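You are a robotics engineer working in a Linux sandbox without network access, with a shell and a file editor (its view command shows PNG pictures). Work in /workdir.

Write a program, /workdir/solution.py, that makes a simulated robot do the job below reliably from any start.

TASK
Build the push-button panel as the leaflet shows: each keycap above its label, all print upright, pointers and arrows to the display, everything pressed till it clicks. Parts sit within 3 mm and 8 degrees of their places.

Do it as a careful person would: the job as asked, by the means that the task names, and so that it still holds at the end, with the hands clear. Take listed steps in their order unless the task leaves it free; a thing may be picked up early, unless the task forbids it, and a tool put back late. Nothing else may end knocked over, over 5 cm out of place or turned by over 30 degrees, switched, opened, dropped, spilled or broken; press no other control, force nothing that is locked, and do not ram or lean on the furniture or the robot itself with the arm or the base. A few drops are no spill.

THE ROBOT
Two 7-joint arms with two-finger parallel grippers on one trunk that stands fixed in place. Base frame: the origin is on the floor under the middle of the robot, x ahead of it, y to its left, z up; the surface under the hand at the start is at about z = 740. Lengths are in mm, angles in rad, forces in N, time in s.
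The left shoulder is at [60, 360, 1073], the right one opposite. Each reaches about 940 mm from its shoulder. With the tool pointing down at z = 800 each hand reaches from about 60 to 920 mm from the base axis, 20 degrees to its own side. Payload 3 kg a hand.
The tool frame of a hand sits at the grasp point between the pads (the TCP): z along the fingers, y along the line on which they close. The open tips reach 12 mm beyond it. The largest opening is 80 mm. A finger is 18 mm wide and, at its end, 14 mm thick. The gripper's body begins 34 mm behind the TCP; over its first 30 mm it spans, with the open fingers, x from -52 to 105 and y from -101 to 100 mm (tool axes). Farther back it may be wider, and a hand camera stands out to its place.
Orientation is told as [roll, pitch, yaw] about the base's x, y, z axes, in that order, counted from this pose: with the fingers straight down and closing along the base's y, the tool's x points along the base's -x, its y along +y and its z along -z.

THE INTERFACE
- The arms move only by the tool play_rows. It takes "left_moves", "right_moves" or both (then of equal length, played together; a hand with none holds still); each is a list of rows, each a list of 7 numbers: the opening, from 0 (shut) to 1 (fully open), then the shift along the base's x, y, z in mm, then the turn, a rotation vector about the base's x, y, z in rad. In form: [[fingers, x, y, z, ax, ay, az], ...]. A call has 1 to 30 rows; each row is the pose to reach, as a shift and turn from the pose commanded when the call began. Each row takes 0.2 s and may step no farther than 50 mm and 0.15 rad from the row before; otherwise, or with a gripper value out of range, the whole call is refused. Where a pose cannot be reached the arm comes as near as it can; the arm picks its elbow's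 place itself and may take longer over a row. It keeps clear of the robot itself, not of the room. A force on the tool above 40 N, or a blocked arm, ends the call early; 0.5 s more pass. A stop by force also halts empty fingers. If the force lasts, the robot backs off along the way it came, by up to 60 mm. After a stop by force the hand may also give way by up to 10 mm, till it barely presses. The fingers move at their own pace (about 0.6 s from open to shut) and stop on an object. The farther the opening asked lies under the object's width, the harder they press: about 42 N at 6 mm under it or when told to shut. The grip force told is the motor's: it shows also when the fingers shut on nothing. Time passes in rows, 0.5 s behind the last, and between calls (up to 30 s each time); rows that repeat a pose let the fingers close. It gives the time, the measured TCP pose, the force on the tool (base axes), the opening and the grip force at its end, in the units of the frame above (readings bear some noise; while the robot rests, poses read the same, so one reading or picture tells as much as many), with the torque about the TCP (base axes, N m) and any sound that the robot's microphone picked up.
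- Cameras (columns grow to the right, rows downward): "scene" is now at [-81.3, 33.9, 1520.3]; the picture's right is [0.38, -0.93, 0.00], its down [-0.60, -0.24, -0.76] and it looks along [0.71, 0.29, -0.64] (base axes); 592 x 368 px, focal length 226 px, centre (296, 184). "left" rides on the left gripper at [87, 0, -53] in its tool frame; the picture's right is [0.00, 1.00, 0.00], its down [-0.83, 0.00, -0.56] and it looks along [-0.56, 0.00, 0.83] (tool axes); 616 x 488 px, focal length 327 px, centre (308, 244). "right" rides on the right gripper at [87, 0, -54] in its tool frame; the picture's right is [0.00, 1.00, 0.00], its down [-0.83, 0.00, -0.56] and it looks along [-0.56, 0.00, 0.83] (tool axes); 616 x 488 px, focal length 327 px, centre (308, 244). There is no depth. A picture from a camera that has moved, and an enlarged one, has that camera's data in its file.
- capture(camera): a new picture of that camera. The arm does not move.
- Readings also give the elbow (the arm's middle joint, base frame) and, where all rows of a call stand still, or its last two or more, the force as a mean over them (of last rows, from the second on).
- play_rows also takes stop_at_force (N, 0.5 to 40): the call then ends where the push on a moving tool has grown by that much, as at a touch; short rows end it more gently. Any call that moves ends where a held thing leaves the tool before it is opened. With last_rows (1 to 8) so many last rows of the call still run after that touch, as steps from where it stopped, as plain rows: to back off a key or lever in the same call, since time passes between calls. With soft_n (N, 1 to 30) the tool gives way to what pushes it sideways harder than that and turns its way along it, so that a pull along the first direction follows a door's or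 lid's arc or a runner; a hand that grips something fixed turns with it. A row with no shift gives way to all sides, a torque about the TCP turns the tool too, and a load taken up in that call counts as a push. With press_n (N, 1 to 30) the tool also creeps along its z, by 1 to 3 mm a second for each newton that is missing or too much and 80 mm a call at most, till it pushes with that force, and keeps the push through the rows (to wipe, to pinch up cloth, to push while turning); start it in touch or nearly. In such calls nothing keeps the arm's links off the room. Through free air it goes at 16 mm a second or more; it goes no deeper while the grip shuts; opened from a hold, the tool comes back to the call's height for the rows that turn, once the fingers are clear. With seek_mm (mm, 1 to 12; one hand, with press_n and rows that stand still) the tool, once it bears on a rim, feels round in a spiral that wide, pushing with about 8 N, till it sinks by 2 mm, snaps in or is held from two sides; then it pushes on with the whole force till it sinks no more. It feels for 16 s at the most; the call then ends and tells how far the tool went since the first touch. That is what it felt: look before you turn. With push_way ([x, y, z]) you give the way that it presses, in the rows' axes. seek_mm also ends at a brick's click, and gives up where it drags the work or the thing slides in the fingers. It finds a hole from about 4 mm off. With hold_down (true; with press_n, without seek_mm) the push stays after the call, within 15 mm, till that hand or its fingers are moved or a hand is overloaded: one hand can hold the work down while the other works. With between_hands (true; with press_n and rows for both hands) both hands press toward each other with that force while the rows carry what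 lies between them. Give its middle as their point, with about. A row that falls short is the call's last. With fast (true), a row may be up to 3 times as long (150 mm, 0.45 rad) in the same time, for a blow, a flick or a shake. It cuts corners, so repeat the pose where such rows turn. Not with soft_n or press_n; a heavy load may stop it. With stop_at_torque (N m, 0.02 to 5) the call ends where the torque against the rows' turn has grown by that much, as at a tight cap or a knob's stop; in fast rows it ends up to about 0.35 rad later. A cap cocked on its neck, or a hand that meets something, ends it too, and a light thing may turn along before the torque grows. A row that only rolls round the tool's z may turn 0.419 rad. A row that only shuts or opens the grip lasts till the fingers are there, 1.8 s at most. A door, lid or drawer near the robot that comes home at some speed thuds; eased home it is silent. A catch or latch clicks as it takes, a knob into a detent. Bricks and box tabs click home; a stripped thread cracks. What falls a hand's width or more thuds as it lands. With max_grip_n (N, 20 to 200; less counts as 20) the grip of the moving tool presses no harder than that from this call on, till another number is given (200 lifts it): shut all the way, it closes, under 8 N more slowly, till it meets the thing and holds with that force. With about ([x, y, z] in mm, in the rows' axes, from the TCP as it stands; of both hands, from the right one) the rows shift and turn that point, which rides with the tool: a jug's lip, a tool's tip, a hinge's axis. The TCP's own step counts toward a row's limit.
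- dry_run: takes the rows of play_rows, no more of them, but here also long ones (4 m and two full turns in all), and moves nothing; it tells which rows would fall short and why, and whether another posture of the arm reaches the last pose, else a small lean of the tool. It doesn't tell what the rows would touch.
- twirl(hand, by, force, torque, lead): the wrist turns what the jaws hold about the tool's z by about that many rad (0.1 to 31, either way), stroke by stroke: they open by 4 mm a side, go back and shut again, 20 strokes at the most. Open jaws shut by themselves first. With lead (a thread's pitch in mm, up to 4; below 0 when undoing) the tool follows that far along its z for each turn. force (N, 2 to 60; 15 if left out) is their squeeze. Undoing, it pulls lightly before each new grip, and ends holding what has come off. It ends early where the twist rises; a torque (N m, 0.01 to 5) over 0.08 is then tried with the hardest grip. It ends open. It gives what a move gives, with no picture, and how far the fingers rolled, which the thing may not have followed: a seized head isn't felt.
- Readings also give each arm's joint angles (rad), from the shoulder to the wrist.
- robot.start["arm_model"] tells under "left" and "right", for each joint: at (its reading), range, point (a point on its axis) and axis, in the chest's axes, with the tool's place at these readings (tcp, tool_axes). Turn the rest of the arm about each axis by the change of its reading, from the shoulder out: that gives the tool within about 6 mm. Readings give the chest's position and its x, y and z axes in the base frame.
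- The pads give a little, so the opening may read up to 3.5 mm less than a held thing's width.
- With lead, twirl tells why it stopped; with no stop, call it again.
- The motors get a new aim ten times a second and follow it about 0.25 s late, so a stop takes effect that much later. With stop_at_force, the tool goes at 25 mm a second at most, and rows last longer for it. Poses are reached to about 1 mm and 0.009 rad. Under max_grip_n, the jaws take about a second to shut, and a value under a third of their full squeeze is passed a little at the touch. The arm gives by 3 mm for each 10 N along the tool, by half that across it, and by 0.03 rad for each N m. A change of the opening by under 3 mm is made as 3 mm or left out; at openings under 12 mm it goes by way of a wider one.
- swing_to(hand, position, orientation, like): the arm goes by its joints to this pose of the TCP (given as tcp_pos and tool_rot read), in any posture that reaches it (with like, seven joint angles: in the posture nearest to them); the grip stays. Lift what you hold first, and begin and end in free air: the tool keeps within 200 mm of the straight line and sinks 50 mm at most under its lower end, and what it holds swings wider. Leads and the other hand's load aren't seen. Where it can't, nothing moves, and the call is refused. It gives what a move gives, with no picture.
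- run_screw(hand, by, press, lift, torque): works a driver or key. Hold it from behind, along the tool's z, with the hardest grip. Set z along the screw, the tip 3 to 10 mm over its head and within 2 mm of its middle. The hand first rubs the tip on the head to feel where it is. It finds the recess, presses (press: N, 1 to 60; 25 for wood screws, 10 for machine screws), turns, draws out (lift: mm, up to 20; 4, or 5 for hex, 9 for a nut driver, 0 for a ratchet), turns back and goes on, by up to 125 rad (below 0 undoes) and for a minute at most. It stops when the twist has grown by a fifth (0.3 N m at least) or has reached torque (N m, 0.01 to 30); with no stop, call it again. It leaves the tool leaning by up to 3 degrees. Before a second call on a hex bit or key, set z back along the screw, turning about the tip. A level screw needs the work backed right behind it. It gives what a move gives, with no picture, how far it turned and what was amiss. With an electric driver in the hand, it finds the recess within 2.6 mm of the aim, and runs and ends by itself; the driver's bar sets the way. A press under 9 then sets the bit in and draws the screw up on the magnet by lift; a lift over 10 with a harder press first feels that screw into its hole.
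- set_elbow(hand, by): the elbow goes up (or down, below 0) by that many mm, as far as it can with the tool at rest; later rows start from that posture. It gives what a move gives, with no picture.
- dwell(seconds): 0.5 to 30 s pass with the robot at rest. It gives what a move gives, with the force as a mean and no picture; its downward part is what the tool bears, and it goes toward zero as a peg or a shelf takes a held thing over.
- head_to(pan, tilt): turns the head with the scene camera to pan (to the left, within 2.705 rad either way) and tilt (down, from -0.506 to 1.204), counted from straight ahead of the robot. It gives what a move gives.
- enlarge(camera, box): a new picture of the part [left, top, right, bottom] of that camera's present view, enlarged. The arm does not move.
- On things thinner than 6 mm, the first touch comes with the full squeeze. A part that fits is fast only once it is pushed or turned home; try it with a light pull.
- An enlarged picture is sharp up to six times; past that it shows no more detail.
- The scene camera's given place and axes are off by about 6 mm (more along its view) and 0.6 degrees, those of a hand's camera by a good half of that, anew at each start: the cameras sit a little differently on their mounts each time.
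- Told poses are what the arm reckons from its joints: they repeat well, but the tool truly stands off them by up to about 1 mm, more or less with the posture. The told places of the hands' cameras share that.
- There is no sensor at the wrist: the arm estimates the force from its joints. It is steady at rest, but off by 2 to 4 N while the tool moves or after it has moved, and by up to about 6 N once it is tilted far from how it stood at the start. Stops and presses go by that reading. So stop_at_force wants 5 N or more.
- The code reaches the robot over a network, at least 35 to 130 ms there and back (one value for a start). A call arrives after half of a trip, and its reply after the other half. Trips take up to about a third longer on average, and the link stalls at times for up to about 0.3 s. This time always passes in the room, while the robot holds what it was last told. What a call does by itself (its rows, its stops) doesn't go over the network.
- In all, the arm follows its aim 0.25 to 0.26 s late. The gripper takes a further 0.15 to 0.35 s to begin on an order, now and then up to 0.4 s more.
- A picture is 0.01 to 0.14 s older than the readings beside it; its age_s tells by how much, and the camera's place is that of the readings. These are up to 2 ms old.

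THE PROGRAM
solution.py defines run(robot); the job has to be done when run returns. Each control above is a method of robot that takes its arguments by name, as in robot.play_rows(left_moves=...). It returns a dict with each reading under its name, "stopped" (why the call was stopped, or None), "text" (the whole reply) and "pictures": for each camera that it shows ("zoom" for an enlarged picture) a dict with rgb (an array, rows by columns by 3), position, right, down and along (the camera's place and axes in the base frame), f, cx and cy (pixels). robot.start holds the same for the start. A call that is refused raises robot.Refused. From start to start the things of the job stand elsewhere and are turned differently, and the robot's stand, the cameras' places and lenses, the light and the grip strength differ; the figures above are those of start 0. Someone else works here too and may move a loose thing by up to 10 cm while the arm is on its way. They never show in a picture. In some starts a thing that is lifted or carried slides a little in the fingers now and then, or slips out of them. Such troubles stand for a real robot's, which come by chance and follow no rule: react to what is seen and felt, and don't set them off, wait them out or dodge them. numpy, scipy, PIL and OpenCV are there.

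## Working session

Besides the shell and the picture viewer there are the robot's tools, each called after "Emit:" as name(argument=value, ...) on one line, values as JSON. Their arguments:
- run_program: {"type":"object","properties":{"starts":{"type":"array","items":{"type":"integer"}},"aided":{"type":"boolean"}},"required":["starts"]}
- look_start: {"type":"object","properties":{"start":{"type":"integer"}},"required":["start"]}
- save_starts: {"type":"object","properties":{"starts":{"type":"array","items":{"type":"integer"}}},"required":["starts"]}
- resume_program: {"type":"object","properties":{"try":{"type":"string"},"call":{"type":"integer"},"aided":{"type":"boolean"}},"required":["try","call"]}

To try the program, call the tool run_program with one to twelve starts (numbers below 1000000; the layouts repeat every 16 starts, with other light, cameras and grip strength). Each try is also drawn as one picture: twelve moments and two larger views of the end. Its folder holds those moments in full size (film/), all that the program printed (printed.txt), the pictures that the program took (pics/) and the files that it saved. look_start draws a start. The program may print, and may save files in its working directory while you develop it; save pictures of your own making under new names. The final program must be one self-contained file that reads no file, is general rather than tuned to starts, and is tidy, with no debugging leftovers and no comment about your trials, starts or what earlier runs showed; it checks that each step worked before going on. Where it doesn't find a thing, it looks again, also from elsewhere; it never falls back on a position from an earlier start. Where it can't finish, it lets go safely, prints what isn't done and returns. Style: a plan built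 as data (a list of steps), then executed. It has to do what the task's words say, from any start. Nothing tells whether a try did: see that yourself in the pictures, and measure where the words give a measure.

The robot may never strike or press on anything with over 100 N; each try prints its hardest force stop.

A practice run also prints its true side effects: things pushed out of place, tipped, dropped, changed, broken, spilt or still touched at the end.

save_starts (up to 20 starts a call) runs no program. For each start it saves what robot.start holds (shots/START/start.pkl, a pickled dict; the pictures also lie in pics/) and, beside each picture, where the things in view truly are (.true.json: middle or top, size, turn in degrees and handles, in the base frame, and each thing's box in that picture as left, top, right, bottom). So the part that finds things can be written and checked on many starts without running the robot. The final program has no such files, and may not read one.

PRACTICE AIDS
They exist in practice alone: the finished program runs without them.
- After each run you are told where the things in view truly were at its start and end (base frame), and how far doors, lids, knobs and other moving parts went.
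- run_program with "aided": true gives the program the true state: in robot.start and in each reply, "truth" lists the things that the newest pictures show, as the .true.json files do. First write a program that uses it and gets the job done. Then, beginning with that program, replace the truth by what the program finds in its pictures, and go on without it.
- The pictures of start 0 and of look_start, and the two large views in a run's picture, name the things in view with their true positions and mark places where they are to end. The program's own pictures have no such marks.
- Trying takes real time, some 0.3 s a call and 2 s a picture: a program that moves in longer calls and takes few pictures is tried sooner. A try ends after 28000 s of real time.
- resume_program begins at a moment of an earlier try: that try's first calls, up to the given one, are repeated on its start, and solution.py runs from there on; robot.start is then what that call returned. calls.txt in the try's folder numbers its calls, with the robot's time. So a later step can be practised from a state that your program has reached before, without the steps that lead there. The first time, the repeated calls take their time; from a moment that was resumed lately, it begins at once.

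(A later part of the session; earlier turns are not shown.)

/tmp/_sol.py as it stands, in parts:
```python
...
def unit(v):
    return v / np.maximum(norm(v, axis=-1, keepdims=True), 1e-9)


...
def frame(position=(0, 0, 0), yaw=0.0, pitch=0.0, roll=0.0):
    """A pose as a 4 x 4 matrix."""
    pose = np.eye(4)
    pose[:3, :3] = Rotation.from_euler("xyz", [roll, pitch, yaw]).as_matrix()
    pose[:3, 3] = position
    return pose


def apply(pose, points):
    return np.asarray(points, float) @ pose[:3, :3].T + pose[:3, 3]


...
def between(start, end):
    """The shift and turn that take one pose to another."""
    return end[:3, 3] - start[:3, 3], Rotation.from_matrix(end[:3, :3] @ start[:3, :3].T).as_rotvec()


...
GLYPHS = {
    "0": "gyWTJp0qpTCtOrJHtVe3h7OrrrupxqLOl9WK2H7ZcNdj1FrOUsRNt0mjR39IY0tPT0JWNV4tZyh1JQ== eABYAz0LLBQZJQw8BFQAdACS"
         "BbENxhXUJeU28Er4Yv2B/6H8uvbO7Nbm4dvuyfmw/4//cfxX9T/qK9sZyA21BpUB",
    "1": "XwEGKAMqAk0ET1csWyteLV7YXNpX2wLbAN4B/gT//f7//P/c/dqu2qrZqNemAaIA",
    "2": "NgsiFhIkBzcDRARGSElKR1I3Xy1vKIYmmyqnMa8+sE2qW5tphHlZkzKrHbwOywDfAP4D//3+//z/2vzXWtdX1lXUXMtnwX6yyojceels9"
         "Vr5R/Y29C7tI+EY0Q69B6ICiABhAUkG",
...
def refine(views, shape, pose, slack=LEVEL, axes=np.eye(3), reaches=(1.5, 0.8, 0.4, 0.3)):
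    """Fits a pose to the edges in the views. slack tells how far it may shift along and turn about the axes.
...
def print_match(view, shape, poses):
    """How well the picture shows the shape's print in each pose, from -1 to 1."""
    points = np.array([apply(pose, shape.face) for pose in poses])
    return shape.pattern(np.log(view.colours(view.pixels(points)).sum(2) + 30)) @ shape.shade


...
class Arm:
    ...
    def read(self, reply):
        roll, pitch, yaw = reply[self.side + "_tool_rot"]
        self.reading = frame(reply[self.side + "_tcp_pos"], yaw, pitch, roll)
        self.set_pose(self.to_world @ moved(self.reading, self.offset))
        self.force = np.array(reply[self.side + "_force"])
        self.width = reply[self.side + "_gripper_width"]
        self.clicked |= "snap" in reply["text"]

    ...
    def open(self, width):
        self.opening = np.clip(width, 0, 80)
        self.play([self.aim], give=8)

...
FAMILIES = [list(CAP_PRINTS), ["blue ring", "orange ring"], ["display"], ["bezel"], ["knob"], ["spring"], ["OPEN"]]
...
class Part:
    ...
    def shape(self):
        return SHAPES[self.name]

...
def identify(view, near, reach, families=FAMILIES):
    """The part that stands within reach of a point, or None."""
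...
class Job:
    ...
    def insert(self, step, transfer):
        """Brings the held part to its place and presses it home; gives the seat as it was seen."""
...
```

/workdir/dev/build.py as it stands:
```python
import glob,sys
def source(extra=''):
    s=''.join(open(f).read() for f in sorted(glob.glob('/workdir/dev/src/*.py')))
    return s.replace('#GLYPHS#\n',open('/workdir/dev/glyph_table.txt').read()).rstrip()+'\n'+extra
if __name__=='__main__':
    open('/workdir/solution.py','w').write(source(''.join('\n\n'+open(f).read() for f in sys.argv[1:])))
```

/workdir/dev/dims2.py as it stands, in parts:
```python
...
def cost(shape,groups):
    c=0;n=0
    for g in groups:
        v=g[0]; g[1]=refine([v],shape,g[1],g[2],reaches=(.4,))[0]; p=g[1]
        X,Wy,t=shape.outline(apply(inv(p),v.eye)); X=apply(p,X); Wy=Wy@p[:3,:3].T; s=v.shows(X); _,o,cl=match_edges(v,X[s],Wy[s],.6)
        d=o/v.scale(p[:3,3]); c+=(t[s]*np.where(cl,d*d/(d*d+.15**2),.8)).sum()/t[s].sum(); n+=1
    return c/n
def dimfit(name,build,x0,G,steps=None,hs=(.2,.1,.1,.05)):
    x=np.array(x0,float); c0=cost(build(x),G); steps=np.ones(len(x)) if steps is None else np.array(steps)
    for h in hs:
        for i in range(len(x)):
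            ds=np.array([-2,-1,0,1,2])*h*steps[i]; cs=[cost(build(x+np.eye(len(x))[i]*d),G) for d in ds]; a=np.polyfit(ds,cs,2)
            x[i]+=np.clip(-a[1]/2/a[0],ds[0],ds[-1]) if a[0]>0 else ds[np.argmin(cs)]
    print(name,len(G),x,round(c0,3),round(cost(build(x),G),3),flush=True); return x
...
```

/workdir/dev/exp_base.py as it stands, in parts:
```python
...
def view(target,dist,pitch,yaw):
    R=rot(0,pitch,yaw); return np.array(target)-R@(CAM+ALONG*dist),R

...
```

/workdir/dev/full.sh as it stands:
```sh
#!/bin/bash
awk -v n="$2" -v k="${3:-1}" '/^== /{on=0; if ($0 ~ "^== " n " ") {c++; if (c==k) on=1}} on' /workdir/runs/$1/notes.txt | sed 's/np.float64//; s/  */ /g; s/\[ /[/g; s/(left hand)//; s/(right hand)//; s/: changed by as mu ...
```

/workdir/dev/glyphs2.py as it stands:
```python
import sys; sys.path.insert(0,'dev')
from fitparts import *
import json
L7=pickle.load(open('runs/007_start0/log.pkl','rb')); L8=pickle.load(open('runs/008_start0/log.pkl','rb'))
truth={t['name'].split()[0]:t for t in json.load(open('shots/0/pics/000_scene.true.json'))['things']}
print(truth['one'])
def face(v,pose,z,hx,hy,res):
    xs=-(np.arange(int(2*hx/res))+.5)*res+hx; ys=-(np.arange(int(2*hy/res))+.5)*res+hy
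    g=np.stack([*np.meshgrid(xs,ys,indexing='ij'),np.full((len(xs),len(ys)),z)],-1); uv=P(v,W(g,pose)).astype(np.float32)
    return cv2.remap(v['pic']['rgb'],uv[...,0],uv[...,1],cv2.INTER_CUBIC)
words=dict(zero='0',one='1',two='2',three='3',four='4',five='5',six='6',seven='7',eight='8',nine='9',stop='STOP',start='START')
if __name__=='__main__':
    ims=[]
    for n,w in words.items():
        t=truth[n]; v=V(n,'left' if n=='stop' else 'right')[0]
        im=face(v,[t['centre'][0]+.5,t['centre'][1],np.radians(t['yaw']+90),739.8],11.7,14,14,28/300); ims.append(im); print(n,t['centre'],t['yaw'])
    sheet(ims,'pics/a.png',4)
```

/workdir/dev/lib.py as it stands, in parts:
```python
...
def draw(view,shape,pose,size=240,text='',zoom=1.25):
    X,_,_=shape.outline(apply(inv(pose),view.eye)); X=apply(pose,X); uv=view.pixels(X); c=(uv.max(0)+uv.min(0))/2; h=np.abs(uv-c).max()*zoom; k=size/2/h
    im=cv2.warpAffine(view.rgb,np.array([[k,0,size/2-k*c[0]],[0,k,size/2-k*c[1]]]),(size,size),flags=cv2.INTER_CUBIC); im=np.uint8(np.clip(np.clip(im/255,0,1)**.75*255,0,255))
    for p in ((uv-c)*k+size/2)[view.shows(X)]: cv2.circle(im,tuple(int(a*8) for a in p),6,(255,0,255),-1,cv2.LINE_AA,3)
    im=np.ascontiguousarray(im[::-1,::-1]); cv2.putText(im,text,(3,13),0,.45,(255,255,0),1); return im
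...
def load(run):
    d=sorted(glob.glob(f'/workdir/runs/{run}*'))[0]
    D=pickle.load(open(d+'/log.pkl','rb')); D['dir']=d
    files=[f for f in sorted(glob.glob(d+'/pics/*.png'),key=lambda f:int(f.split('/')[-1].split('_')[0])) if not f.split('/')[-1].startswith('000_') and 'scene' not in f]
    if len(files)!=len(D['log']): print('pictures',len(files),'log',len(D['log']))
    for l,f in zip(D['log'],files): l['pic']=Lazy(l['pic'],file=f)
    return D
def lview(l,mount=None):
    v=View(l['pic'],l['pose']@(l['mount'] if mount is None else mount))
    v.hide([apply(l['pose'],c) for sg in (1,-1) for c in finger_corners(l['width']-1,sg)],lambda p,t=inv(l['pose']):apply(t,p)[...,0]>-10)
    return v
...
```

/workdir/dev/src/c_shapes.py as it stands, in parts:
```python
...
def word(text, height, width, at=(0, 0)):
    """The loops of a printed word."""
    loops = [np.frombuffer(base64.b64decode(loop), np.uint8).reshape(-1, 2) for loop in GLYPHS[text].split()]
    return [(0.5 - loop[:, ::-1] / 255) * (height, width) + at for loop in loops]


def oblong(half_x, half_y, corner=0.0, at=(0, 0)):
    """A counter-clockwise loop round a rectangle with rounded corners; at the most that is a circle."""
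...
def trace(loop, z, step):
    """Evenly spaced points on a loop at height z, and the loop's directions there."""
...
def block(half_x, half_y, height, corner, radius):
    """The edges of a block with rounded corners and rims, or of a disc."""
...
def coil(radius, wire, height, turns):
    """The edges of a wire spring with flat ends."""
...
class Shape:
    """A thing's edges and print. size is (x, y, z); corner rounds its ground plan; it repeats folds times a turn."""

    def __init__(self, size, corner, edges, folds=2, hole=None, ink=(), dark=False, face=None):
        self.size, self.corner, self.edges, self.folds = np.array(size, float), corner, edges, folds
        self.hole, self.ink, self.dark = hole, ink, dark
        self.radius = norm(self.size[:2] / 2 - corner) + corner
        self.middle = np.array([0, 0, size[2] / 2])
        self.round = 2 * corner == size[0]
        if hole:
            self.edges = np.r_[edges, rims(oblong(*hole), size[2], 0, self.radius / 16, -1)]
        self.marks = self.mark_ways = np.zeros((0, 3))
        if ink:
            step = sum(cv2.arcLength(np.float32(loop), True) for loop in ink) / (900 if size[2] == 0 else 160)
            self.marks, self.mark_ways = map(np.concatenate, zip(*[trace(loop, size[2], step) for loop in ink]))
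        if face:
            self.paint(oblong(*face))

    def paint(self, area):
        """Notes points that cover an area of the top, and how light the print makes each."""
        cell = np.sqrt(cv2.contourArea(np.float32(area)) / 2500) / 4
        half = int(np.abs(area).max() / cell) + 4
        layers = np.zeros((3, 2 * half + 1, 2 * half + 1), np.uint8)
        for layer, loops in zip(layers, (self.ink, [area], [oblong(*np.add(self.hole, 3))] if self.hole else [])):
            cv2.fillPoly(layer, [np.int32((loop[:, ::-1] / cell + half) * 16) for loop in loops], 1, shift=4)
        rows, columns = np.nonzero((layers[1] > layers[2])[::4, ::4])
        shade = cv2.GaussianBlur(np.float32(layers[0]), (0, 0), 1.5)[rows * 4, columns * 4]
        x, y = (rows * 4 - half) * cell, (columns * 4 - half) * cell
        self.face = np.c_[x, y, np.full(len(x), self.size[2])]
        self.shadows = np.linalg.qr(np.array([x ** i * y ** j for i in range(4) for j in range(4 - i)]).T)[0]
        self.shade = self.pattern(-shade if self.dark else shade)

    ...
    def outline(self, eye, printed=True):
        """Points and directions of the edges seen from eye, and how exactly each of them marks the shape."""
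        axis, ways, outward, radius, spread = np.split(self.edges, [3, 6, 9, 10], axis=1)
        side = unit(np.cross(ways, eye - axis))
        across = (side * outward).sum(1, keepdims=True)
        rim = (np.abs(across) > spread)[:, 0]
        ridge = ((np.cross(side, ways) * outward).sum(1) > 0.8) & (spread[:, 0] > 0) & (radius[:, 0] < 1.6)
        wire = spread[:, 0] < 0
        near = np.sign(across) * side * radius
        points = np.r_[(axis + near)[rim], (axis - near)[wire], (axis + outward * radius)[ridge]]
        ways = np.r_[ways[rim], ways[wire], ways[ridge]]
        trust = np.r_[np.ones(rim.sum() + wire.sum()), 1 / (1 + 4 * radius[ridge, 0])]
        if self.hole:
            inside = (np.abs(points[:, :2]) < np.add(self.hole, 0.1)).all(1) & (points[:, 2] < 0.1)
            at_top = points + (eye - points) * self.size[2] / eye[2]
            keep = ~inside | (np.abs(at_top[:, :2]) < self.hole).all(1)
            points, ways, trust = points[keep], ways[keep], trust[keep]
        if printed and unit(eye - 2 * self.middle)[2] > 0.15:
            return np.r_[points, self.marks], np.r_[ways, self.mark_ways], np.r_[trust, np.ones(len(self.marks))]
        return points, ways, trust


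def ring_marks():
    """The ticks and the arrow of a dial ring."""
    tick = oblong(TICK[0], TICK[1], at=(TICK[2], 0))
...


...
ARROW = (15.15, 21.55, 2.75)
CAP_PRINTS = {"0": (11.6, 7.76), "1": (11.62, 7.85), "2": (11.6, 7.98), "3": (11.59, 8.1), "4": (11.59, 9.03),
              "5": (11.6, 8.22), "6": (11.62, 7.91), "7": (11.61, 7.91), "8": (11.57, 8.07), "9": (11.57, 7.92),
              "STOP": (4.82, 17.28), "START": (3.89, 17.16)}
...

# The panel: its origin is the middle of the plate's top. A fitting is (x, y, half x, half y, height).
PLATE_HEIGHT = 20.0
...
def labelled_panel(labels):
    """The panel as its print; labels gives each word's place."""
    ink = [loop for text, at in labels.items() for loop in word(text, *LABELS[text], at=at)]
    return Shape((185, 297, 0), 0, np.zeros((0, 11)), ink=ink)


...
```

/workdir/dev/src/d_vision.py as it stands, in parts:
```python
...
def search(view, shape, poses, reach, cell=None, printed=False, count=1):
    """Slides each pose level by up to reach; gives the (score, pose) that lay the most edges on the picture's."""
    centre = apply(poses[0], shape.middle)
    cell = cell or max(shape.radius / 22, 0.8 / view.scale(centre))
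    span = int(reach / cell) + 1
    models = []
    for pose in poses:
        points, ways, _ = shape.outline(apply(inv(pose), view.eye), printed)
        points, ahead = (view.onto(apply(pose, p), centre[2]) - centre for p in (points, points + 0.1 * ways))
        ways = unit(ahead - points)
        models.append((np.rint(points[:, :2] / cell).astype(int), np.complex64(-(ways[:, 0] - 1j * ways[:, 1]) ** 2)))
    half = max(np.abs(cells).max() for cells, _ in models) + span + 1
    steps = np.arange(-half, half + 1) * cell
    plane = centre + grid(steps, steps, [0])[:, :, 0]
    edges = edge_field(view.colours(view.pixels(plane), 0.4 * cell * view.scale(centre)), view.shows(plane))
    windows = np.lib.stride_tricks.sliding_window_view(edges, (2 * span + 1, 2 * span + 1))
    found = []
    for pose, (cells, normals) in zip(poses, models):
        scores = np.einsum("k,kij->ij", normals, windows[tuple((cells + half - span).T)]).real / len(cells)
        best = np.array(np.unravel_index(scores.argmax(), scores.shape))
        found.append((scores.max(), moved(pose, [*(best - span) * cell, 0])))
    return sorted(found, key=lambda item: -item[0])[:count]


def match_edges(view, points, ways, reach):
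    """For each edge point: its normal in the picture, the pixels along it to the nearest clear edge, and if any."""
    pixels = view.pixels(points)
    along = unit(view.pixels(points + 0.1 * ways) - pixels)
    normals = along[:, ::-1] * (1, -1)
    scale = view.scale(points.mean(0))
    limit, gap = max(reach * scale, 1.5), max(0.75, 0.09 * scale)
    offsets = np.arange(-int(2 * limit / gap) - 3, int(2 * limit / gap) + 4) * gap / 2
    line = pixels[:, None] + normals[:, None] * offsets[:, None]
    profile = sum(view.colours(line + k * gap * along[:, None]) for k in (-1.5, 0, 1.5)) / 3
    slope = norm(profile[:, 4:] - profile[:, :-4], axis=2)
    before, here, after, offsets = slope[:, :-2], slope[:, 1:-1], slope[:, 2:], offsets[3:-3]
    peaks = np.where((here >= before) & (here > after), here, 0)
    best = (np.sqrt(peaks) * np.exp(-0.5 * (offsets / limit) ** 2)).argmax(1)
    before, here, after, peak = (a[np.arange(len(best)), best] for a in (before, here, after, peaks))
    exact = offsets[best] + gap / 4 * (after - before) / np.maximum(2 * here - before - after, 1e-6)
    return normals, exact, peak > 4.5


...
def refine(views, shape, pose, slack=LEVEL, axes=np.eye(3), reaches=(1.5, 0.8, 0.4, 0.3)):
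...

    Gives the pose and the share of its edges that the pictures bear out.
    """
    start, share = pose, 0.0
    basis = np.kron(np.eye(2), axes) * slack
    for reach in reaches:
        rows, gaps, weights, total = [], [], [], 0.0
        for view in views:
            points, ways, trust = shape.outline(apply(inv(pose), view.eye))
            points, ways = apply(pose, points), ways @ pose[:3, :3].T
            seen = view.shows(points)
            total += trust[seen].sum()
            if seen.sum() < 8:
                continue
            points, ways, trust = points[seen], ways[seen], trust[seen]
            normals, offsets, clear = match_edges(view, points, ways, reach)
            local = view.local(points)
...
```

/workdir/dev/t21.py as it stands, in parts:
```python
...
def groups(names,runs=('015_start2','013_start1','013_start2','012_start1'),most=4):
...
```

View /workdir/pics/b.png

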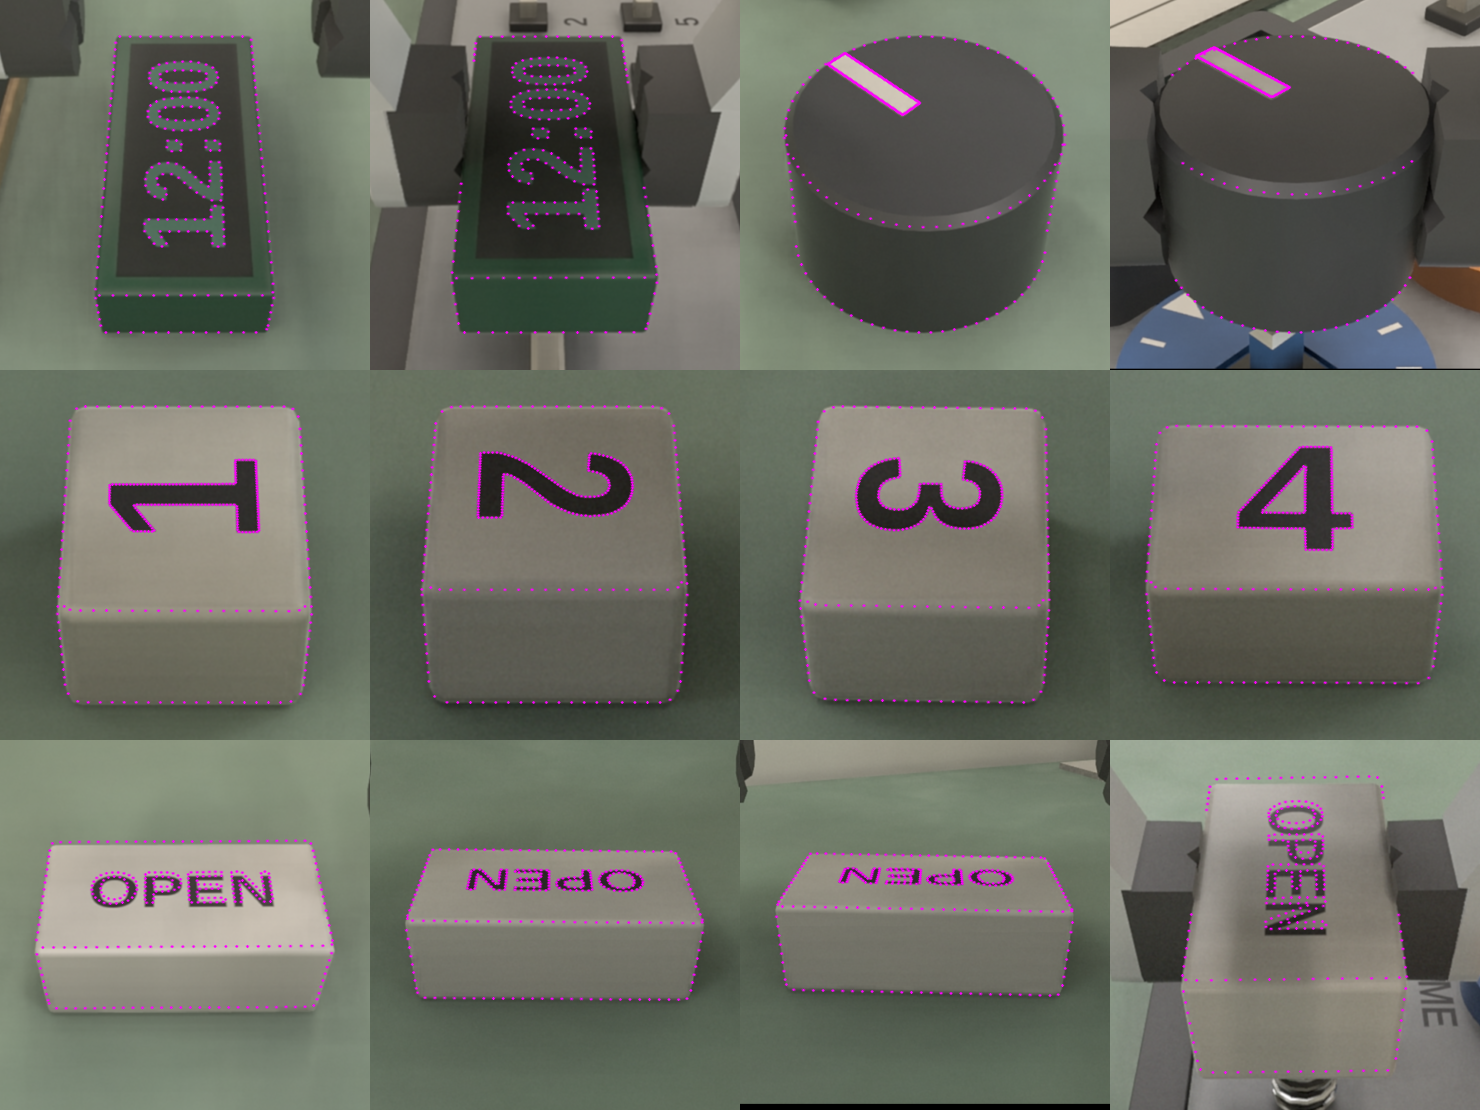

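```bash
cd /workdir/dev; ./full.sh 015_start2 display | sed -n 10,34p | cut -c1-260; grep -h -A1 "TRIAL display seek" ../runs/015_start2/notes.txt | head -4 | cut -c1-300; ./full.sh 013_start1 "blue" | tail -9;  ./full.sh 012_start1 "blue" | tail -12; cat mkglyphs.py; fc-list 2>/dev/null | head
```

```text
 137.8 l follow<g [766.09 114.95 804.19] err [-0.87 -0.33 -0.3 ] [1. 2. -1.] F [0.2 0.1 1.3] w 25.3 
check_hold [0.07 0.14 -13.88] [-0. 0. 90.1]
 138.7 l move<_trials [766.88 115.19 790.41] err [-0.48 -0.63 0.58] [-0. 0. 0.] F [0.4 -0.1 -0.1] w 25.3 
panel_here [-0.47 0.55 -0.09] [0.7 0. 0.5]
check_hold [0.09 0.13 -13.89] [-0.1 0. 90.1]
 139.6 l move<_trials [765.79 116.39 780.92] err [-1.06 0.16 -1.18] [-2. 2. -0.] F [0. 0.2 0.4] w 25.3 
 141.2 l move<lower [766.69 116.49 778.82] err [-0.16 0.26 2.72] [-2. 2. -0.] F [-0.5 -0.2 0.8] w 25.3 stopped in row 4 
 143.0 l _trials<attempt [766.99 116.39 775.42] err [-1.9 0.39 -0.58] [0. 2. -0.] F [-3.5 -0.3 1.2] w 25.3 
 143.8 l ease<_trials [766.99 116.59 775.42] err [-0.81 0.69 -0.68] [-0. -2. 0.] F [-0.9 0.7 0.3] w 25.3 
 144.5 l rise<_trials [766.89 116.39 780.32] err [-0.91 0.49 -0.78] [-0. -2. 0.] F [0.6 -0.4 1. ] w 25.3 
TRIAL display wiggle [0. 0.] touch 4.4 after 1.0 [0.59 0.09] 3.3 1.0
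 145.3 l move<_trials [765.89 117.69 788.72] err [-0.96 1.46 -0.88] [-2. 2. -0.] F [0.5 -0.4 -0.6] w 25.3 
panel_here [-0.1 -0.3 0.02] [0.2 0. -0.3]
check_hold [0.12 0.13 -13.89] [-0.1 0. 90. ]
 146.3 l move<_trials [766.23 114.68 782.64] err [-1.18 -0.51 0.65] [-1. 2. 0.] F [-0.3 0.5 0.3] w 25.3 
 147.7 l move<lower [766.53 115.28 776.14] err [-0.88 0.09 0.15] [-1. 2. 0.] F [0. 0.1 -0.3] w 25.3 
TRIAL display seek [0. 0.] straight in 1.6 [-0.22 -0.2 ]
 148.5 l rise<_trials [766.43 115.28 785.74] err [-0.98 0.09 -0.25] [-1. 2. 0.] F [0.4 -0.3 -0.3] w 25.3 
 149.2 l move<_trials [766.43 114.98 789.74] err [-0.98 -0.21 0.25] [-1. 2. 0.] F [-0.1 -0.9 -0.4] w 25.3 
panel_here [-0.44 -0.2 0.12] [0. 0.2 0.5]
check_hold [0.13 0.13 -13.89] [-0.1 0. 90. ]
 150.2 l move<_trials [766.11 115.59 782.12] err [-0.39 -0.34 0.27] [-2. 2. -1.] F [-0.2 -0.3 -0.5] w 25.3 
 151.6 l move<lower [766.01 115.79 776.22] err [-0.49 -0.14 0.37] [-2. 2. -1.] F [0.3 -0.5 0.4] w 25.3 
TRIAL display wiggle [-0.53 0.6 ] straight in 1.6 [-0.4 0.2]
 152.4 l rise<_trials [765.91 115.89 785.52] err [-0.59 -0.04 -0.33] [-2. 2. -1.] F [-0.7 0.4 -0.6] w 25.3 
TRIAL display seek [0. 0.] straight in 1.6 [-0.22 -0.2 ]
    148.5 l rise<_trials       [766.43 115.28 785.74] err [-0.98  0.09 -0.25] [-1.  2.  0.] F [ 0.4 -0.3 -0.3] w 25.3  
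--
TRIAL display seek [-0.53  0.6 ] straight in 1.7 [-1.31  0.52]
 168.6 l nudge<settle [714.5 146.8 783.7] err [0.15 -0.28 -0.49] [2. 1. -1.] F [-0.9 0.1 -0.7] w 44.5 
 169.4 l nudge<settle [715.5 145.9 783.8] err [0.74 -0.73 -0.57] [3. 2. -5.] F [-1.4 -0.5 -1.2] w 44.5 
 170.2 l nudge<settle [714.4 146.9 783.8] err [0.24 -0.17 -0.66] [3. 3. -1.] F [-1.3 -0.8 -1.1] w 44.5 
 171.9 l nudge<lower [714.7 145.6 774.3] err [0.04 -0.92 0.76] [5. 3. 4.] F [-2.4 1.4 2.5] w 44.5 
 172.7 l push<insert [714.9 145.6 774.3] err [0.68 -1.12 2.16] [5. 3. 4.] F [-2.6 2.4 4.7] w 44.5 
 173.4 l push<insert [714.9 145.4 774.3] err [0. -0.2 0. ] [1. 2. 0.] F [-2.4 3.3 1.8] w 44.5 
 174.9 l open<let_go [715.3 144.9 774.1] err [0.4 -0.7 -0.2] [1. 2. 0.] F [-2. 1. 0.2] w 51.5 
 175.8 l rise<let_go [715.6 144.7 802.2] err [0.7 -0.9 -0.1] [1. 2. -0.] F [-0.7 -0.4 -0.2] w 51.5 
inspect [-0.05 -1.09 0.35] [0.2 0.2 0.2] 0.29 silent
check_hold [0.82 0.24 -13.34] [-0.2 -0.3 45. ]
 199.7 l nudge<insert [715.3 146.8 785.3] err [0.74 0.43 0.35] [0. -1. 3.] F [-1.5 1.4 -1.1] w 44.8 
 200.8 l nudge<lower [714.9 146.4 782.1] err [0.57 0.67 8.92] [-3. 2. -5.] F [-0.8 1.2 -1.5] w 44.8 stopped in row 3 : the force on the tool changed by as much as was ask
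 201.6 l rise<insert [715. 146.4 786. ] err [0.1 0. -0.1] [-0. -0. 2.] F [-2.1 0.3 -1. ] w 44.8 
 202.9 l nudge<lower [715. 146. 774.1] err [0.02 -0.16 0.48] [-3. -5. 2.] F [-2.1 -0.9 1.4] w 44.8 
 203.7 l push<insert [715. 146. 774.1] err [0.49 -0.15 2.26] [-5. -6. 2.] F [-0.7 -0.9 4.1] w 44.8 
 204.5 l push<insert [715. 146. 774.] err [0.71 -0.11 3.21] [-5. -6. 2.] F [-1.6 -0.3 6. ] w 44.8 
 205.2 l push<insert [715. 146. 774.] err [0.95 -0.1 3.75] [-6. -5. 2.] F [-2.7 -0.1 7.7] w 44.8 
 206.0 l push<insert [715. 145.9 774.1] err [0. -0.1 0.1] [1. -1. 2.] F [-2.2 -0.8 1.1] w 44.8 
 207.2 l open<let_go [714.9 146. 773.9] err [-0.1 0. -0.1] [3. -0. 2.] F [-2.7 -0.9 0.4] w 51.8 
 208.1 l rise<let_go [714.9 146.2 801.8] err [-0.1 0.2 -0.2] [3. -0. 2.] F [-3.3 0.3 0.3] w 51.8 
inspect [-0.81 0.55 0.26] [-0.1 -0.2 0.1] 0.05 silent
import sys; sys.path.insert(0,'dev')
from glyphs2 import *
import base64, textwrap
try: DY=pickle.load(open('dev/glyph_yaw.pkl','rb'))
except Exception: DY={}
def loops(im,res,ch,eps):
    g=cv2.GaussianBlur(im[...,ch].astype(np.float32),(0,0),.05/res)
    bgm=cv2.medianBlur(g.astype(np.uint8),5); bg=np.median(np.r_[g[0],g[-1],g[:,0],g[:,-1]]); lo,hi=np.percentile(g,[3,97]); fg=lo if bg-lo>hi-bg else hi
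    m=(g-bg)/(fg-bg)>.5; far=cv2.dilate(m.astype(np.uint8),np.ones((int(.7/res),)*2))==0
    yy,xx=np.mgrid[:g.shape[0],:g.shape[1]]/100; A=np.stack([xx*0+1,xx,yy,xx*xx,xx*yy,yy*yy],-1); B=A@np.linalg.lstsq(A[far],g[far],rcond=None)[0]
    q=g/B; fq=np.median(q[cv2.erode(m.astype(np.uint8),np.ones((int(.3/res),)*2))>0]); m=((q-1)/(fq-1)>.5).astype(np.uint8)
    cs=[c for c in cv2.findContours(m,cv2.RETR_LIST,cv2.CHAIN_APPROX_NONE)[0] if cv2.contourArea(c)*res*res>.4 and c.min()>0]
    from scipy.ndimage import gaussian_filter1d
    out=[]
    for c in cs:
        s=gaussian_filter1d(c[:,0].astype(np.float32),2,axis=0,mode='wrap'); out.append(cv2.approxPolyDP(s[:,None],eps/res,True)[:,0]*res)
    return out
G={}; res=.0125
for n,w in words.items():
    t=truth[n]; v=V(n,'left' if n=='stop' else 'right')[0]
    pose=[t['centre'][0]+.5,t['centre'][1],np.radians(t['yaw']+90+DY.get(w,0)),739.8]
    off={'stop':(-.1,1.3)}.get(n,(0,0)); pose[:2]=W(np.array([[*off,0]]),pose)[0,:2]
    G[w]=loops(face(v,pose,12,7.5,6.5 if len(w)==1 else 9.8,res),res,0 if w=='START' else 1,.035 if len(w)==1 else .04)
L+=L7
for tag,w,pose,h,hw in [('open0','OPEN',[428.3,186.5,96.9,739.8],16.5,(8,20)),('display0','12:00',[660.8,410.4,116.5,739.8],11,(8.5,24.5))]:
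    v=V(tag[:-1])[2 if w=='OPEN' else 0]; pose[2]=np.radians(pose[2]+DY.get(w,0)); G[w]=loops(face(v,pose,h,*hw,.025),.025,1,.08)
for n in ('TIME','POWER'):
    c=X[names.index(n)]; G[n]=loops(face(V1[-1],[c[0],c[1],np.radians(DY.get(n,0)),760],0,5.1,{4:14,5:21}[len(n)],.025),.025,1,.07)
src='GLYPHS = {\n'; img=np.zeros((600,1500),np.uint8); x0=y0=5; U={}
for w,ls in G.items():
    P_=np.concatenate(ls); lo,hi=P_.min(0),P_.max(0); print(w,(hi-lo)[::-1].round(2),len(P_),len(ls))
    U[w]=[l-(lo+hi)/2 for l in ls]
    s=' '.join(base64.b64encode(np.round((l-lo)/(hi-lo)*255).astype(np.uint8).tobytes()).decode() for l in ls)
    k=len(w)+8; parts=[s[i:i+116-k-2] for i in range(0,len(s),116-k-2)]
    src+='    "%s": '%w+('\n'+' '*k).join('"%s"'%p for p in parts)+',\n'
    if x0+(hi-lo)[0]*15>1490: x0=5; y0+=200
    cv2.polylines(img,[np.int32(((l-lo)*15+[x0,y0])*8) for l in ls],True,255,1,cv2.LINE_AA,3); x0+=(hi-lo)[0]*15+15
src+='}\n'; open('dev/glyph_table.txt','w').write(src); print(len(src))
o=np.zeros((600,1500,3),np.uint8)
for k,(a,b) in enumerate([('6','9'),('0','0'),('8','8')]):
    cv2.polylines(o,[np.int32((l*45+[250+500*k,300])*8) for l in U[a]],True,(0,255,0),1,cv2.LINE_AA,3)
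    cv2.polylines(o,[np.int32((-l*45+[250+500*k,300])*8) for l in U[b]],True,(255,0,255),1,cv2.LINE_AA,3)
cv2.imwrite('pics/a.png',np.vstack([np.dstack([img]*3),o]))
```

```bash
cd /workdir; ls -la pics; cat dev/leaf.py | head -20; grep -h "TRIAL.*seek" runs/015_start2/notes.txt | grep -v straight | head -5 | cut -c1-330; grep -h -B1 -A1 "TRIAL.*seek.*touch" runs/015_start2/notes.txt | head -7 | cut -c1-420
```

```text
total 8132
drwxr-xr-x 2 agent agent    4096 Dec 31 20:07 .
drwxr-xr-x 7 agent agent    4096 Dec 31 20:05 ..
-rw-r--r-- 1 agent agent 1515305 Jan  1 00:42 a.png
-rw-r--r-- 1 agent agent 1528471 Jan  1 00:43 b.png
-rw-r--r-- 1 agent agent 2707772 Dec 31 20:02 scenes0.png
-rw-r--r-- 1 agent agent 2556978 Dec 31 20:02 scenes1.png
import sys; sys.path.insert(0,'dev')
from fitparts import *
sift=cv2.SIFT_create(); VV=V1[:3]+V2[:5]+V2[15:20]+V2[9:10]
K=[sift.detectAndCompute(cv2.resize(cv2.cvtColor(v['pic']['rgb'],cv2.COLOR_RGB2GRAY),None,fx=2,fy=2),None) for v in VV]
pts3=[]
def ray(v,p): d=v['R']@np.array([(p[0]/2+.25-308)/326.6,(p[1]/2+.25-244)/326.6,1]); return d/norm(d)
for i in range(len(VV)):
  for j in range(i):
    if norm(VV[i]['c']-VV[j]['c'])<60: continue
    for a,b in cv2.BFMatcher().knnMatch(K[i][1],K[j][1],2):
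        if a.distance<.7*b.distance:
            d1=ray(VV[i],K[i][0][a.queryIdx].pt); d2=ray(VV[j],K[j][0][a.trainIdx].pt)
            t,e=np.linalg.lstsq(np.c_[d1,-d2],VV[j]['c']-VV[i]['c'],rcond=None)[:2]
            X=VV[i]['c']+d1*t[0]
            if len(e) and e[0]<.2 and 800<X[0]<950 and X[2]>748 and abs(X[1]-100)<150: pts3.append(X)
X=np.array(pts3); print(len(X),X.min(0),X.max(0))
r=least_squares(lambda p:p[0]+p[1]*(X[:,1]-100)+p[2]*(X[:,2]-740)-X[:,0],[820,0,.2],loss='cauchy'); print(r.x*[1,100,100],np.degrees(np.arctan(r.x[2])),np.median(abs(r.fun)))
p=r.x; ims=[]
sc=[dict(pic=l['pic'],c=l['pic']['position'],R=np.stack([l['pic'][k] for k in('right','down','along')],1)) for l in L if l['tag']=='scene']
for v in [V2[0],V2[15],sc[1]]:
TRIAL display seek [-0.09 -0.79] touch 5.0 after 1.7 [-0.7  -0.34] 4.9 stopped in row 2 (left hand): it sank and bears again, or is held from two sides; the commanded pose is now the measured onestopped in row 2 (left hand): it sank and bears again, or is held from two sides; the commanded pose is now the measured one
TRIAL display seek [1.14 0.81] touch 6.2 after 1.6 [0.78 0.15] 8.3 stopped in row 2 (left hand): it sank and bears again, or is held from two sides; the commanded pose is now the measured onestopped in row 2 (left hand): it sank and bears again, or is held from two sides; the commanded pose is now the measured one
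TRIAL display seek [-1.36  0.31] touch 5.6 after 1.4 [ 1.4  -1.42] 6.6 stopped in row 2 (left hand): it sank and bears again, or is held from two sides; the commanded pose is now the measured onestopped in row 2 (left hand): it sank and bears again, or is held from two sides; the commanded pose is now the measured one
TRIAL display seek [ 0.97 -1.75] touch 5.3 after 1.8 [-1.2  -0.23] 7.6 stopped in row 2 (left hand): it sank and bears again, or is held from two sides; the commanded pose is now the measured onestopped in row 2 (left hand): it sank and bears again, or is held from two sides; the commanded pose is now the measured one
TRIAL display seek [0.66 1.89] touch 6.0 after 1.8 [ 0.81 -0.78] 7.6 stopped in row 2 (left hand): it sank and bears again, or is held from two sides; the commanded pose is now the measured onestopped in row 2 (left hand): it sank and bears again, or is held from two sides; the commanded pose is now the measured one
    171.1 l _trials<attempt    [765.9  115.28 776.15] err [-1.07  0.66  0.04] [-21. -12.   5.] F [ 0.3 -0.9  1.8] w 25.3 the left tool went since the first touch: [-1.6, 0.8, -3.2] stopped in row 2 (left hand): it sank and bears again, or is held from two sides; the comm
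TRIAL display seek [-0.09 -0.79] touch 5.0 after 1.7 [-0.7  -0.34] 4.9 stopped in row 2 (left hand): it sank and bears again, or is held from two sides; the commanded pose is now the measured onestopped in row 2 (left hand): it sank and bears again, or is held from two sides; the commanded pose is now the measured one
    172.9 l move<_trials       [767.1  115.48 790.85] err [0.04 0.06 1.24] [ 0. -2. -1.] F [0.3 0.3 1.1] w 25.3  
--
    190.3 l _trials<attempt    [767.28 115.65 776.11] err [-1.82 -0.95 -4.29] [ 3.  3. -7.] F [-1.3 -0.5  2.6] w 25.3 the left tool went since the first touch: [-0.6, -0.1, -4.2] stopped in row 2 (left hand): it sank and bears again, or is held from two sides; the comm
TRIAL display seek [1.14 0.81] touch 6.2 after 1.6 [0.78 0.15] 8.3 stopped in row 2 (left hand): it sank and bears again, or is held from two sides; the commanded pose is now the measured onestopped in row 2 (left hand): it sank and bears again, or is held from two sides; the commanded pose is now the measured one
    192.0 l move<_trials       [765.88 114.65 789.91] err [-1.17 -1.2   0.55] [ 3. -2. -1.] F [ 0.8 -0.5  0.2] w 25.3  
```

```bash
cd /workdir/dev; python - <<'E'
import re
def sub(f,a,b,n=1):
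    s=open(f).read(); assert a in s,(f,a); open(f,'w').write(s.replace(a,b) if n==0 else s.replace(a,b,n))
f='src/c_shapes.py'
sub(f,'''    """A thing's edges and print. size is (x, y, z); corner rounds its ground plan; it repeats folds times a turn."""

    def __init__(self, size, corner, edges, folds=2, hole=None, ink=(), dark=False, face=None):
        self.size, self.corner, self.edges, self.folds = np.array(size, float), corner, edges, folds
        self.hole, self.ink, self.dark = hole, ink, dark
''','''    """A thing's edges and print.

    size is (x, y, z); corner rounds the ground plan; the body repeats folds times a turn. ink holds the loops of
    the print, with the ink on their left; the print stands relief above the top, within the oblong face.
    """

    def __init__(self, size, corner, edges, folds=2, hole=None, ink=(), dark=False, face=None, relief=0.4):
        self.size, self.corner, self.edges, self.folds = np.array(size, float), corner, edges, folds
        self.hole, self.ink, self.dark, self.print_height = hole, ink, dark, size[2] + relief
''')
sub(f,'''            self.marks, self.mark_ways = map(np.concatenate, zip(*[trace(loop, size[2], step) for loop in ink]))
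''','''            traces = [trace(loop[::-1] if dark else loop, self.print_height, step) for loop in ink]
            self.marks, self.mark_ways = map(np.concatenate, zip(*traces))
''')
sub(f,"np.full(len(x), self.size[2])]","np.full(len(x), self.print_height)]")
sub(f,'''"""Points and directions of the edges seen from eye, and how exactly each of them marks the shape."""''','''"""The edges seen from eye: points, directions, how exact each is, and whether its left must be lighter."""''')
sub(f,'''        if printed and unit(eye - 2 * self.middle)[2] > 0.15:
            return np.r_[points, self.marks], np.r_[ways, self.mark_ways], np.r_[trust, np.ones(len(self.marks))]
        return points, ways, trust
''','''        count = len(self.marks) if printed and unit(eye - 2 * self.middle)[2] > 0.15 else 0
        return (np.r_[points, self.marks[:count]], np.r_[ways, self.mark_ways[:count]], np.r_[trust, np.ones(count)],
                np.arange(len(points) + count) >= len(points))
''')
s=open(f).read()
a=s.index('CAP_PRINTS = {'); b=s.index("# The panel: its origin")
s=s[:a]+'''CAP_PRINTS = {"0": (11.55, 7.76), "1": (11.55, 7.84), "2": (11.53, 7.95), "3": (11.53, 8.1), "4": (11.55, 9.01),
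              "5": (11.55, 8.2), "6": (11.55, 7.9), "7": (11.55, 7.9), "8": (11.55, 8.05), "9": (11.55, 7.9),
              "STOP": (4.8, 17.25), "START": (3.88, 17.13)}
CAP_EDGES = block(9.5, 11.5, 12, 1.3, 1.3)
SHAPES = {text: Shape((19, 23, 12), 1.3, CAP_EDGES, ink=word(text, *size), dark=text.isdigit(), face=(7.5, 9.5))
          for text, size in CAP_PRINTS.items()}
RING = Shape((46, 46, 8), 23, block(23, 23, 8, 23, 0), 4, (6.6, 6.6), ring_marks(), face=(22, 22, 22))
SHAPES.update({
    "display": Shape((26, 60, 11), 0.7, block(13, 30, 11, 0.7, 0.7), ink=word("12:00", 12.5, 43.04), face=(9, 25)),
    "bezel": Shape((40, 74, 13), 4, block(20, 37, 13, 4, 0), hole=(13.6, 30.6)),
    "blue ring": RING,
    "orange ring": RING,
    "knob": Shape((30, 30, 18), 15, block(15, 15, 18, 15, 1.2), 60, ink=[oblong(5.78, 1.32, at=(7.79, 0))],
                  face=(13.5, 13.5, 13.5), relief=0.6),
    "spring": Shape((13, 13, 12), 6.5, coil(6.05, 0.45, 12, 5), 1),
    "OPEN": Shape((28, 50, 17), 1.3, block(14, 25, 17, 1.3, 1.3), ink=word("OPEN", 8.25, 31.7), dark=True,
                  face=(8, 20)),
})


'''+s[b:]
open(f,'w').write(s)
sub(f,"np.zeros((0, 11)), ink=ink)","np.zeros((0, 11)), ink=ink, dark=True)")
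f='src/d_vision.py'
sub(f,"points, ways, _ = shape.outline(apply(inv(pose), view.eye), printed)","points, ways = shape.outline(apply(inv(pose), view.eye), printed)[:2]")
sub(f,"def match_edges(view, points, ways, reach):","def match_edges(view, points, ways, sided, reach):")
sub(f,"    slope = norm(profile[:, 4:] - profile[:, :-4], axis=2)\n","    change = profile[:, 4:] - profile[:, :-4]\n    slope = norm(change, axis=2) * (~sided[:, None] | (change.sum(2) > 0))\n")
sub(f,"points, ways, trust = shape.outline","points, ways, trust, sided = shape.outline")
sub(f,"match_edges(view, points, ways, reach)\n            local","match_edges(view, points, ways, sided[seen], reach)\n            local")
sub('lib.py',"X,_,_=shape.outline(apply(inv(pose),view.eye))","X=shape.outline(apply(inv(pose),view.eye))[0]")
sub('dims2.py',"X,Wy,t=shape","X,Wy,t,sd=shape"); sub('dims2.py',"Wy[s],.6","Wy[s],sd[s],.6")
E
python - <<'E'
import sys; sys.path.insert(0,'/workdir/dev')
from lib import *
for w in GLYPHS: print(w,[round(cv2.contourArea(np.float32(l),True),1) for l in word(w,10,10)],end='; ')
print(cv2.contourArea(np.float32(oblong(1,1)),True))
E
```

```text
0 [-26.6, 83.4]; 1 [44.0]; 2 [51.6]; 3 [50.3]; 4 [-9.1, 55.5]; 5 [54.4]; 6 [-12.2, 69.8]; 7 [39.5]; 8 [-12.1, -8.7, 80.7]; 9 [-12.3, 70.8]; STOP [-2.5, -7.4, 8.6, 12.6, 14.4, 21.2]; START [-1.0, -2.2, 10.5, 6.6, 6.6, 13.8, 10.0]; OPEN [-3.2, -8.9, 12.9, 10.3, 11.4, 20.1]; 12:00 [1.0, 1.1, -4.9, -4.8, 8.3, 16.0, 16.0, 10.0]; TIME [12.6, 16.9, 5.4, 8.1]; POWER [-2.5, -2.3, -6.6, 11.2, 7.8, 11.2, 9.6, 14.8]; 4.0
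```

```bash
cd /workdir/dev; cat > t23.py <<'E'
from t21 import *
import lib
G=groups(['blue ring','orange ring'],most=1)
def ring(x):
    lib.TICK=(x[2],x[3],x[4],np.radians(27)); lib.ARROW=x[5:8]
    return Shape((46,46,8),23,block(23,23,8,23,0),4,(x[1],x[1]),ring_marks(),relief=x[0])
for g in G: g[2]=(3,3,1,.003,.003,1)
dimfit('ring',ring,[.4,6.6,1.83,.55,18.85,15.15,21.55,2.75],G,hs=(.1,.1,.05,.05))
for run in ('013_start1','015_start2'):
    D=load(run); k={}
    for l in D['log']:
        if l['tag'] in('check_hold','sight'):
            key=(l['step'],l['tag']); k[key]=k.get(key,0)+1
            if k[key]>2: continue
            v=lview(l); s=SHAPES[l['step']]
            if l['tag']=='sight':
                f=identify(v,(*l['args'][0][:2],740.2),9,[n for n in FAMILIES if l['step'] in n])
                if not f: print('sight fail',l['n']); continue
                p=f.pose; s=f.shape
            elif 'part' in l: p=l['part'][1]
            else: p=l['pose']@frame((0,0,-14.2))
            q,sh=refine([v],s,p,(3,3,3,.02,.05,.05),l['pose'][:3,:3],reaches=(1.5,.8,.4,.3,.3))
            sf,tu=between(p,q); R=l['pose'][:3,:3]
            print(f"{l['step']:12s}{l['tag']:11s}",sf@R,np.degrees(tu@R).round(1),round(sh,2),round(float(print_match(v,s,[q])[0]),2) if s.ink else '')
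E
python t23.py
```

```text
ring 15 [ 0.35  6.84  1.84  0.55 18.92 15.17 21.63  2.76] 0.227 0.068
display     sight       [ 1.13 -0.13 -1.06] [-0.2 -0.5  0.1] 1.0 0.97
display     check_hold  [-0.04 -0.03 -0.36] [-0.1 -0.1 -0.1] 1.0 0.97
display     check_hold  [ 0.01 -0.04 -0.4 ] [-0.1 -0.  -0.1] 1.0 0.97
bezel       sight       [ 0.53  0.02 -0.65] [-0.  -0.2  0.3] 0.9 
bezel       check_hold  [ 0.09 -0.   -0.08] [-0.  -0.1  0. ] 0.85 
bezel       check_hold  [ 0.05 -0.   -0.04] [-0. -0.  0.] 0.82 
blue ring   sight       [ 0.44 -0.   -0.4 ] [ 0.  -0.3 -0. ] 0.97 0.96
blue ring   check_hold  [ 0.14  0.01 -0.42] [ 0.1 -0.1  0. ] 0.99 0.88
blue ring   check_hold  [ 0.29 -0.   -0.55] [ 0.1 -0.   0. ] 1.0 0.89
orange ring sight       [ 0.63 -0.02 -0.59] [ 0.  -0.2  0. ] 0.98 0.95
orange ring check_hold  [ 0.12  0.06 -0.34] [ 0.3  0.1 -0. ] 1.0 0.88
orange ring check_hold  [ 0.21  0.06 -0.42] [ 0.3  0.2 -0. ] 1.0 0.87
knob        sight       [ 0.17 -0.01 -0.17] [-0. -0.  0.] 0.97 0.96
knob        check_hold  [ 0.8  -0.01 -0.32] [ 0.  -1.   0.1] 0.97 0.95
knob        check_hold  [ 0.33  0.01 -0.  ] [ 0.  -0.1  0. ] 0.96 0.87
knob        sight       [ 0.34 -0.02 -0.36] [-0.1  0.1 -0. ] 0.97 0.97
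spring      sight       [ 0.16  0.01 -0.17] [-0.   0.1 -0.1] 0.92 
spring      check_hold  [-0.26  0.02 -0.1 ] [ 0.   0.3 -0.2] 0.73 
spring      check_hold  [-0.12  0.25  0.01] [-0.   0.1 -0.1] 0.74 
OPEN        sight       [ 0.85  0.07 -0.8 ] [ 0.4 -0.4  0.5] 0.94 0.96
OPEN        sight       [ 1.24  0.19 -1.16] [ 0.4 -0.3  0.4] 0.95 0.96
OPEN        check_hold  [-1.12  0.02 -0.27] [0.1 0.3 0. ] 0.97 0.96
OPEN        check_hold  [-1.4   0.03 -0.13] [ 0.1  0.4 -0. ] 0.99 0.96
1           sight       [ 0.08 -0.03 -0.18] [-0.1  0.5 -0.2] 1.0 0.98
1           sight       [-0.23 -0.02  0.12] [-0.1  0.5 -0.1] 1.0 0.98
1           check_hold  [-0.2  -0.02 -0.08] [-0.1  0.8 -0. ] 1.0 0.99
1           check_hold  [-0.55 -0.    0.2 ] [0.  0.3 0.3] 1.0 0.98
2           sight       [-0.06  0.06  0.07] [0.3 0.  0.1] 0.99 0.98
2           check_hold  [-0.15  0.01 -0.  ] [0.  0.  0.1] 0.99 0.97
2           check_hold  [-0.19  0.01  0.  ] [0.1 0.1 0.1] 0.98 0.97
3           sight       [-0.1   0.06  0.02] [0.3 0.4 0.2] 1.0 0.98
3           check_hold  [-0.49 -0.    0.18] [ 0.   0.3 -0. ] 0.99 0.98
3           check_hold  [-0.41 -0.    0.11] [-0.   0.3  0. ] 0.98 0.98
4           sight       [-0.05  0.06  0.06] [ 0.3 -0.   0.1] 1.0 0.98
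4           check_hold  [-0.31  0.05  0.05] [0.2 0.4 0. ] 0.99 0.98
4           check_hold  [-0.27  0.03  0.05] [ 0.2  0.2 -0.2] 0.99 0.98
display     sight       [ 0.26 -0.02 -0.23] [-0.1 -0.3  0. ] 1.0 0.98
display     check_hold  [-0.05 -0.04 -0.36] [-0.1  0.  -0.1] 1.0 0.96
display     check_hold  [ 0.06 -0.05 -0.43] [-0.1 -0.  -0.1] 1.0 0.96
bezel       sight       [-0.08  0.01  0.07] [-0.1  0.1 -0.1] 0.97 
bezel       check_hold  [ 0.21  0.02 -0.14] [-0.1 -0.1 -0.1] 0.9 
bezel       check_hold  [ 0.11  0.02 -0.07] [-0.1 -0.1 -0.1] 0.94 
blue ring   sight       [-0.16  0.    0.17] [-0.1 -0.  -0.1] 0.95 0.97
blue ring   check_hold  [ 0.24 -0.01 -0.5 ] [-0.1  0.1 -0. ] 0.97 0.9
blue ring   check_hold  [ 0.32 -0.02 -0.56] [-0.1  0.1 -0. ] 0.97 0.91
orange ring sight       [-0.19 -0.02  0.2 ] [-0.1  0.1 -0. ] 0.98 0.96
orange ring check_hold  [ 0.11  0.01 -0.44] [-0.  0.  0.] 1.0 0.83
orange ring check_hold  [ 0.25  0.02 -0.52] [ 0.  -0.   0.1] 1.0 0.83
knob        sight       [-0.16  0.02  0.13] [ 0.1 -0.1 -0. ] 0.89 0.91
knob        sight       [-0.85  0.13  0.7 ] [ 0.4  0.  -0. ] 0.98 0.99
knob        check_hold  [-0.61 -0.05  0.27] [-0.  -0.2  0.3] 0.97 0.88
knob        check_hold  [-0.56 -0.04  0.26] [ 0.  -0.4  0.4] 0.98 0.94
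spring      sight       [ 0.13  0.02 -0.05] [ 0.  -0.5  0. ] 0.85 
spring      check_hold  [-0.64 -0.03  0.38] [ 0.1 -0.5 -0.1] 0.76 
spring      check_hold  [ 0.29 -0.02 -0.24] [0.1 0.9 0. ] 0.81 
OPEN        sight       [-0.39 -0.1   0.36] [-0.3 -0.  -0.3] 0.91 0.97
OPEN        sight       [-0.57 -0.09  0.51] [-0.3 -0.  -0.2] 0.93 0.97
OPEN        check_hold  [-1.75  0.1   0.58] [ 0.2 -1.4 -0.5] 0.17 -0.1
```

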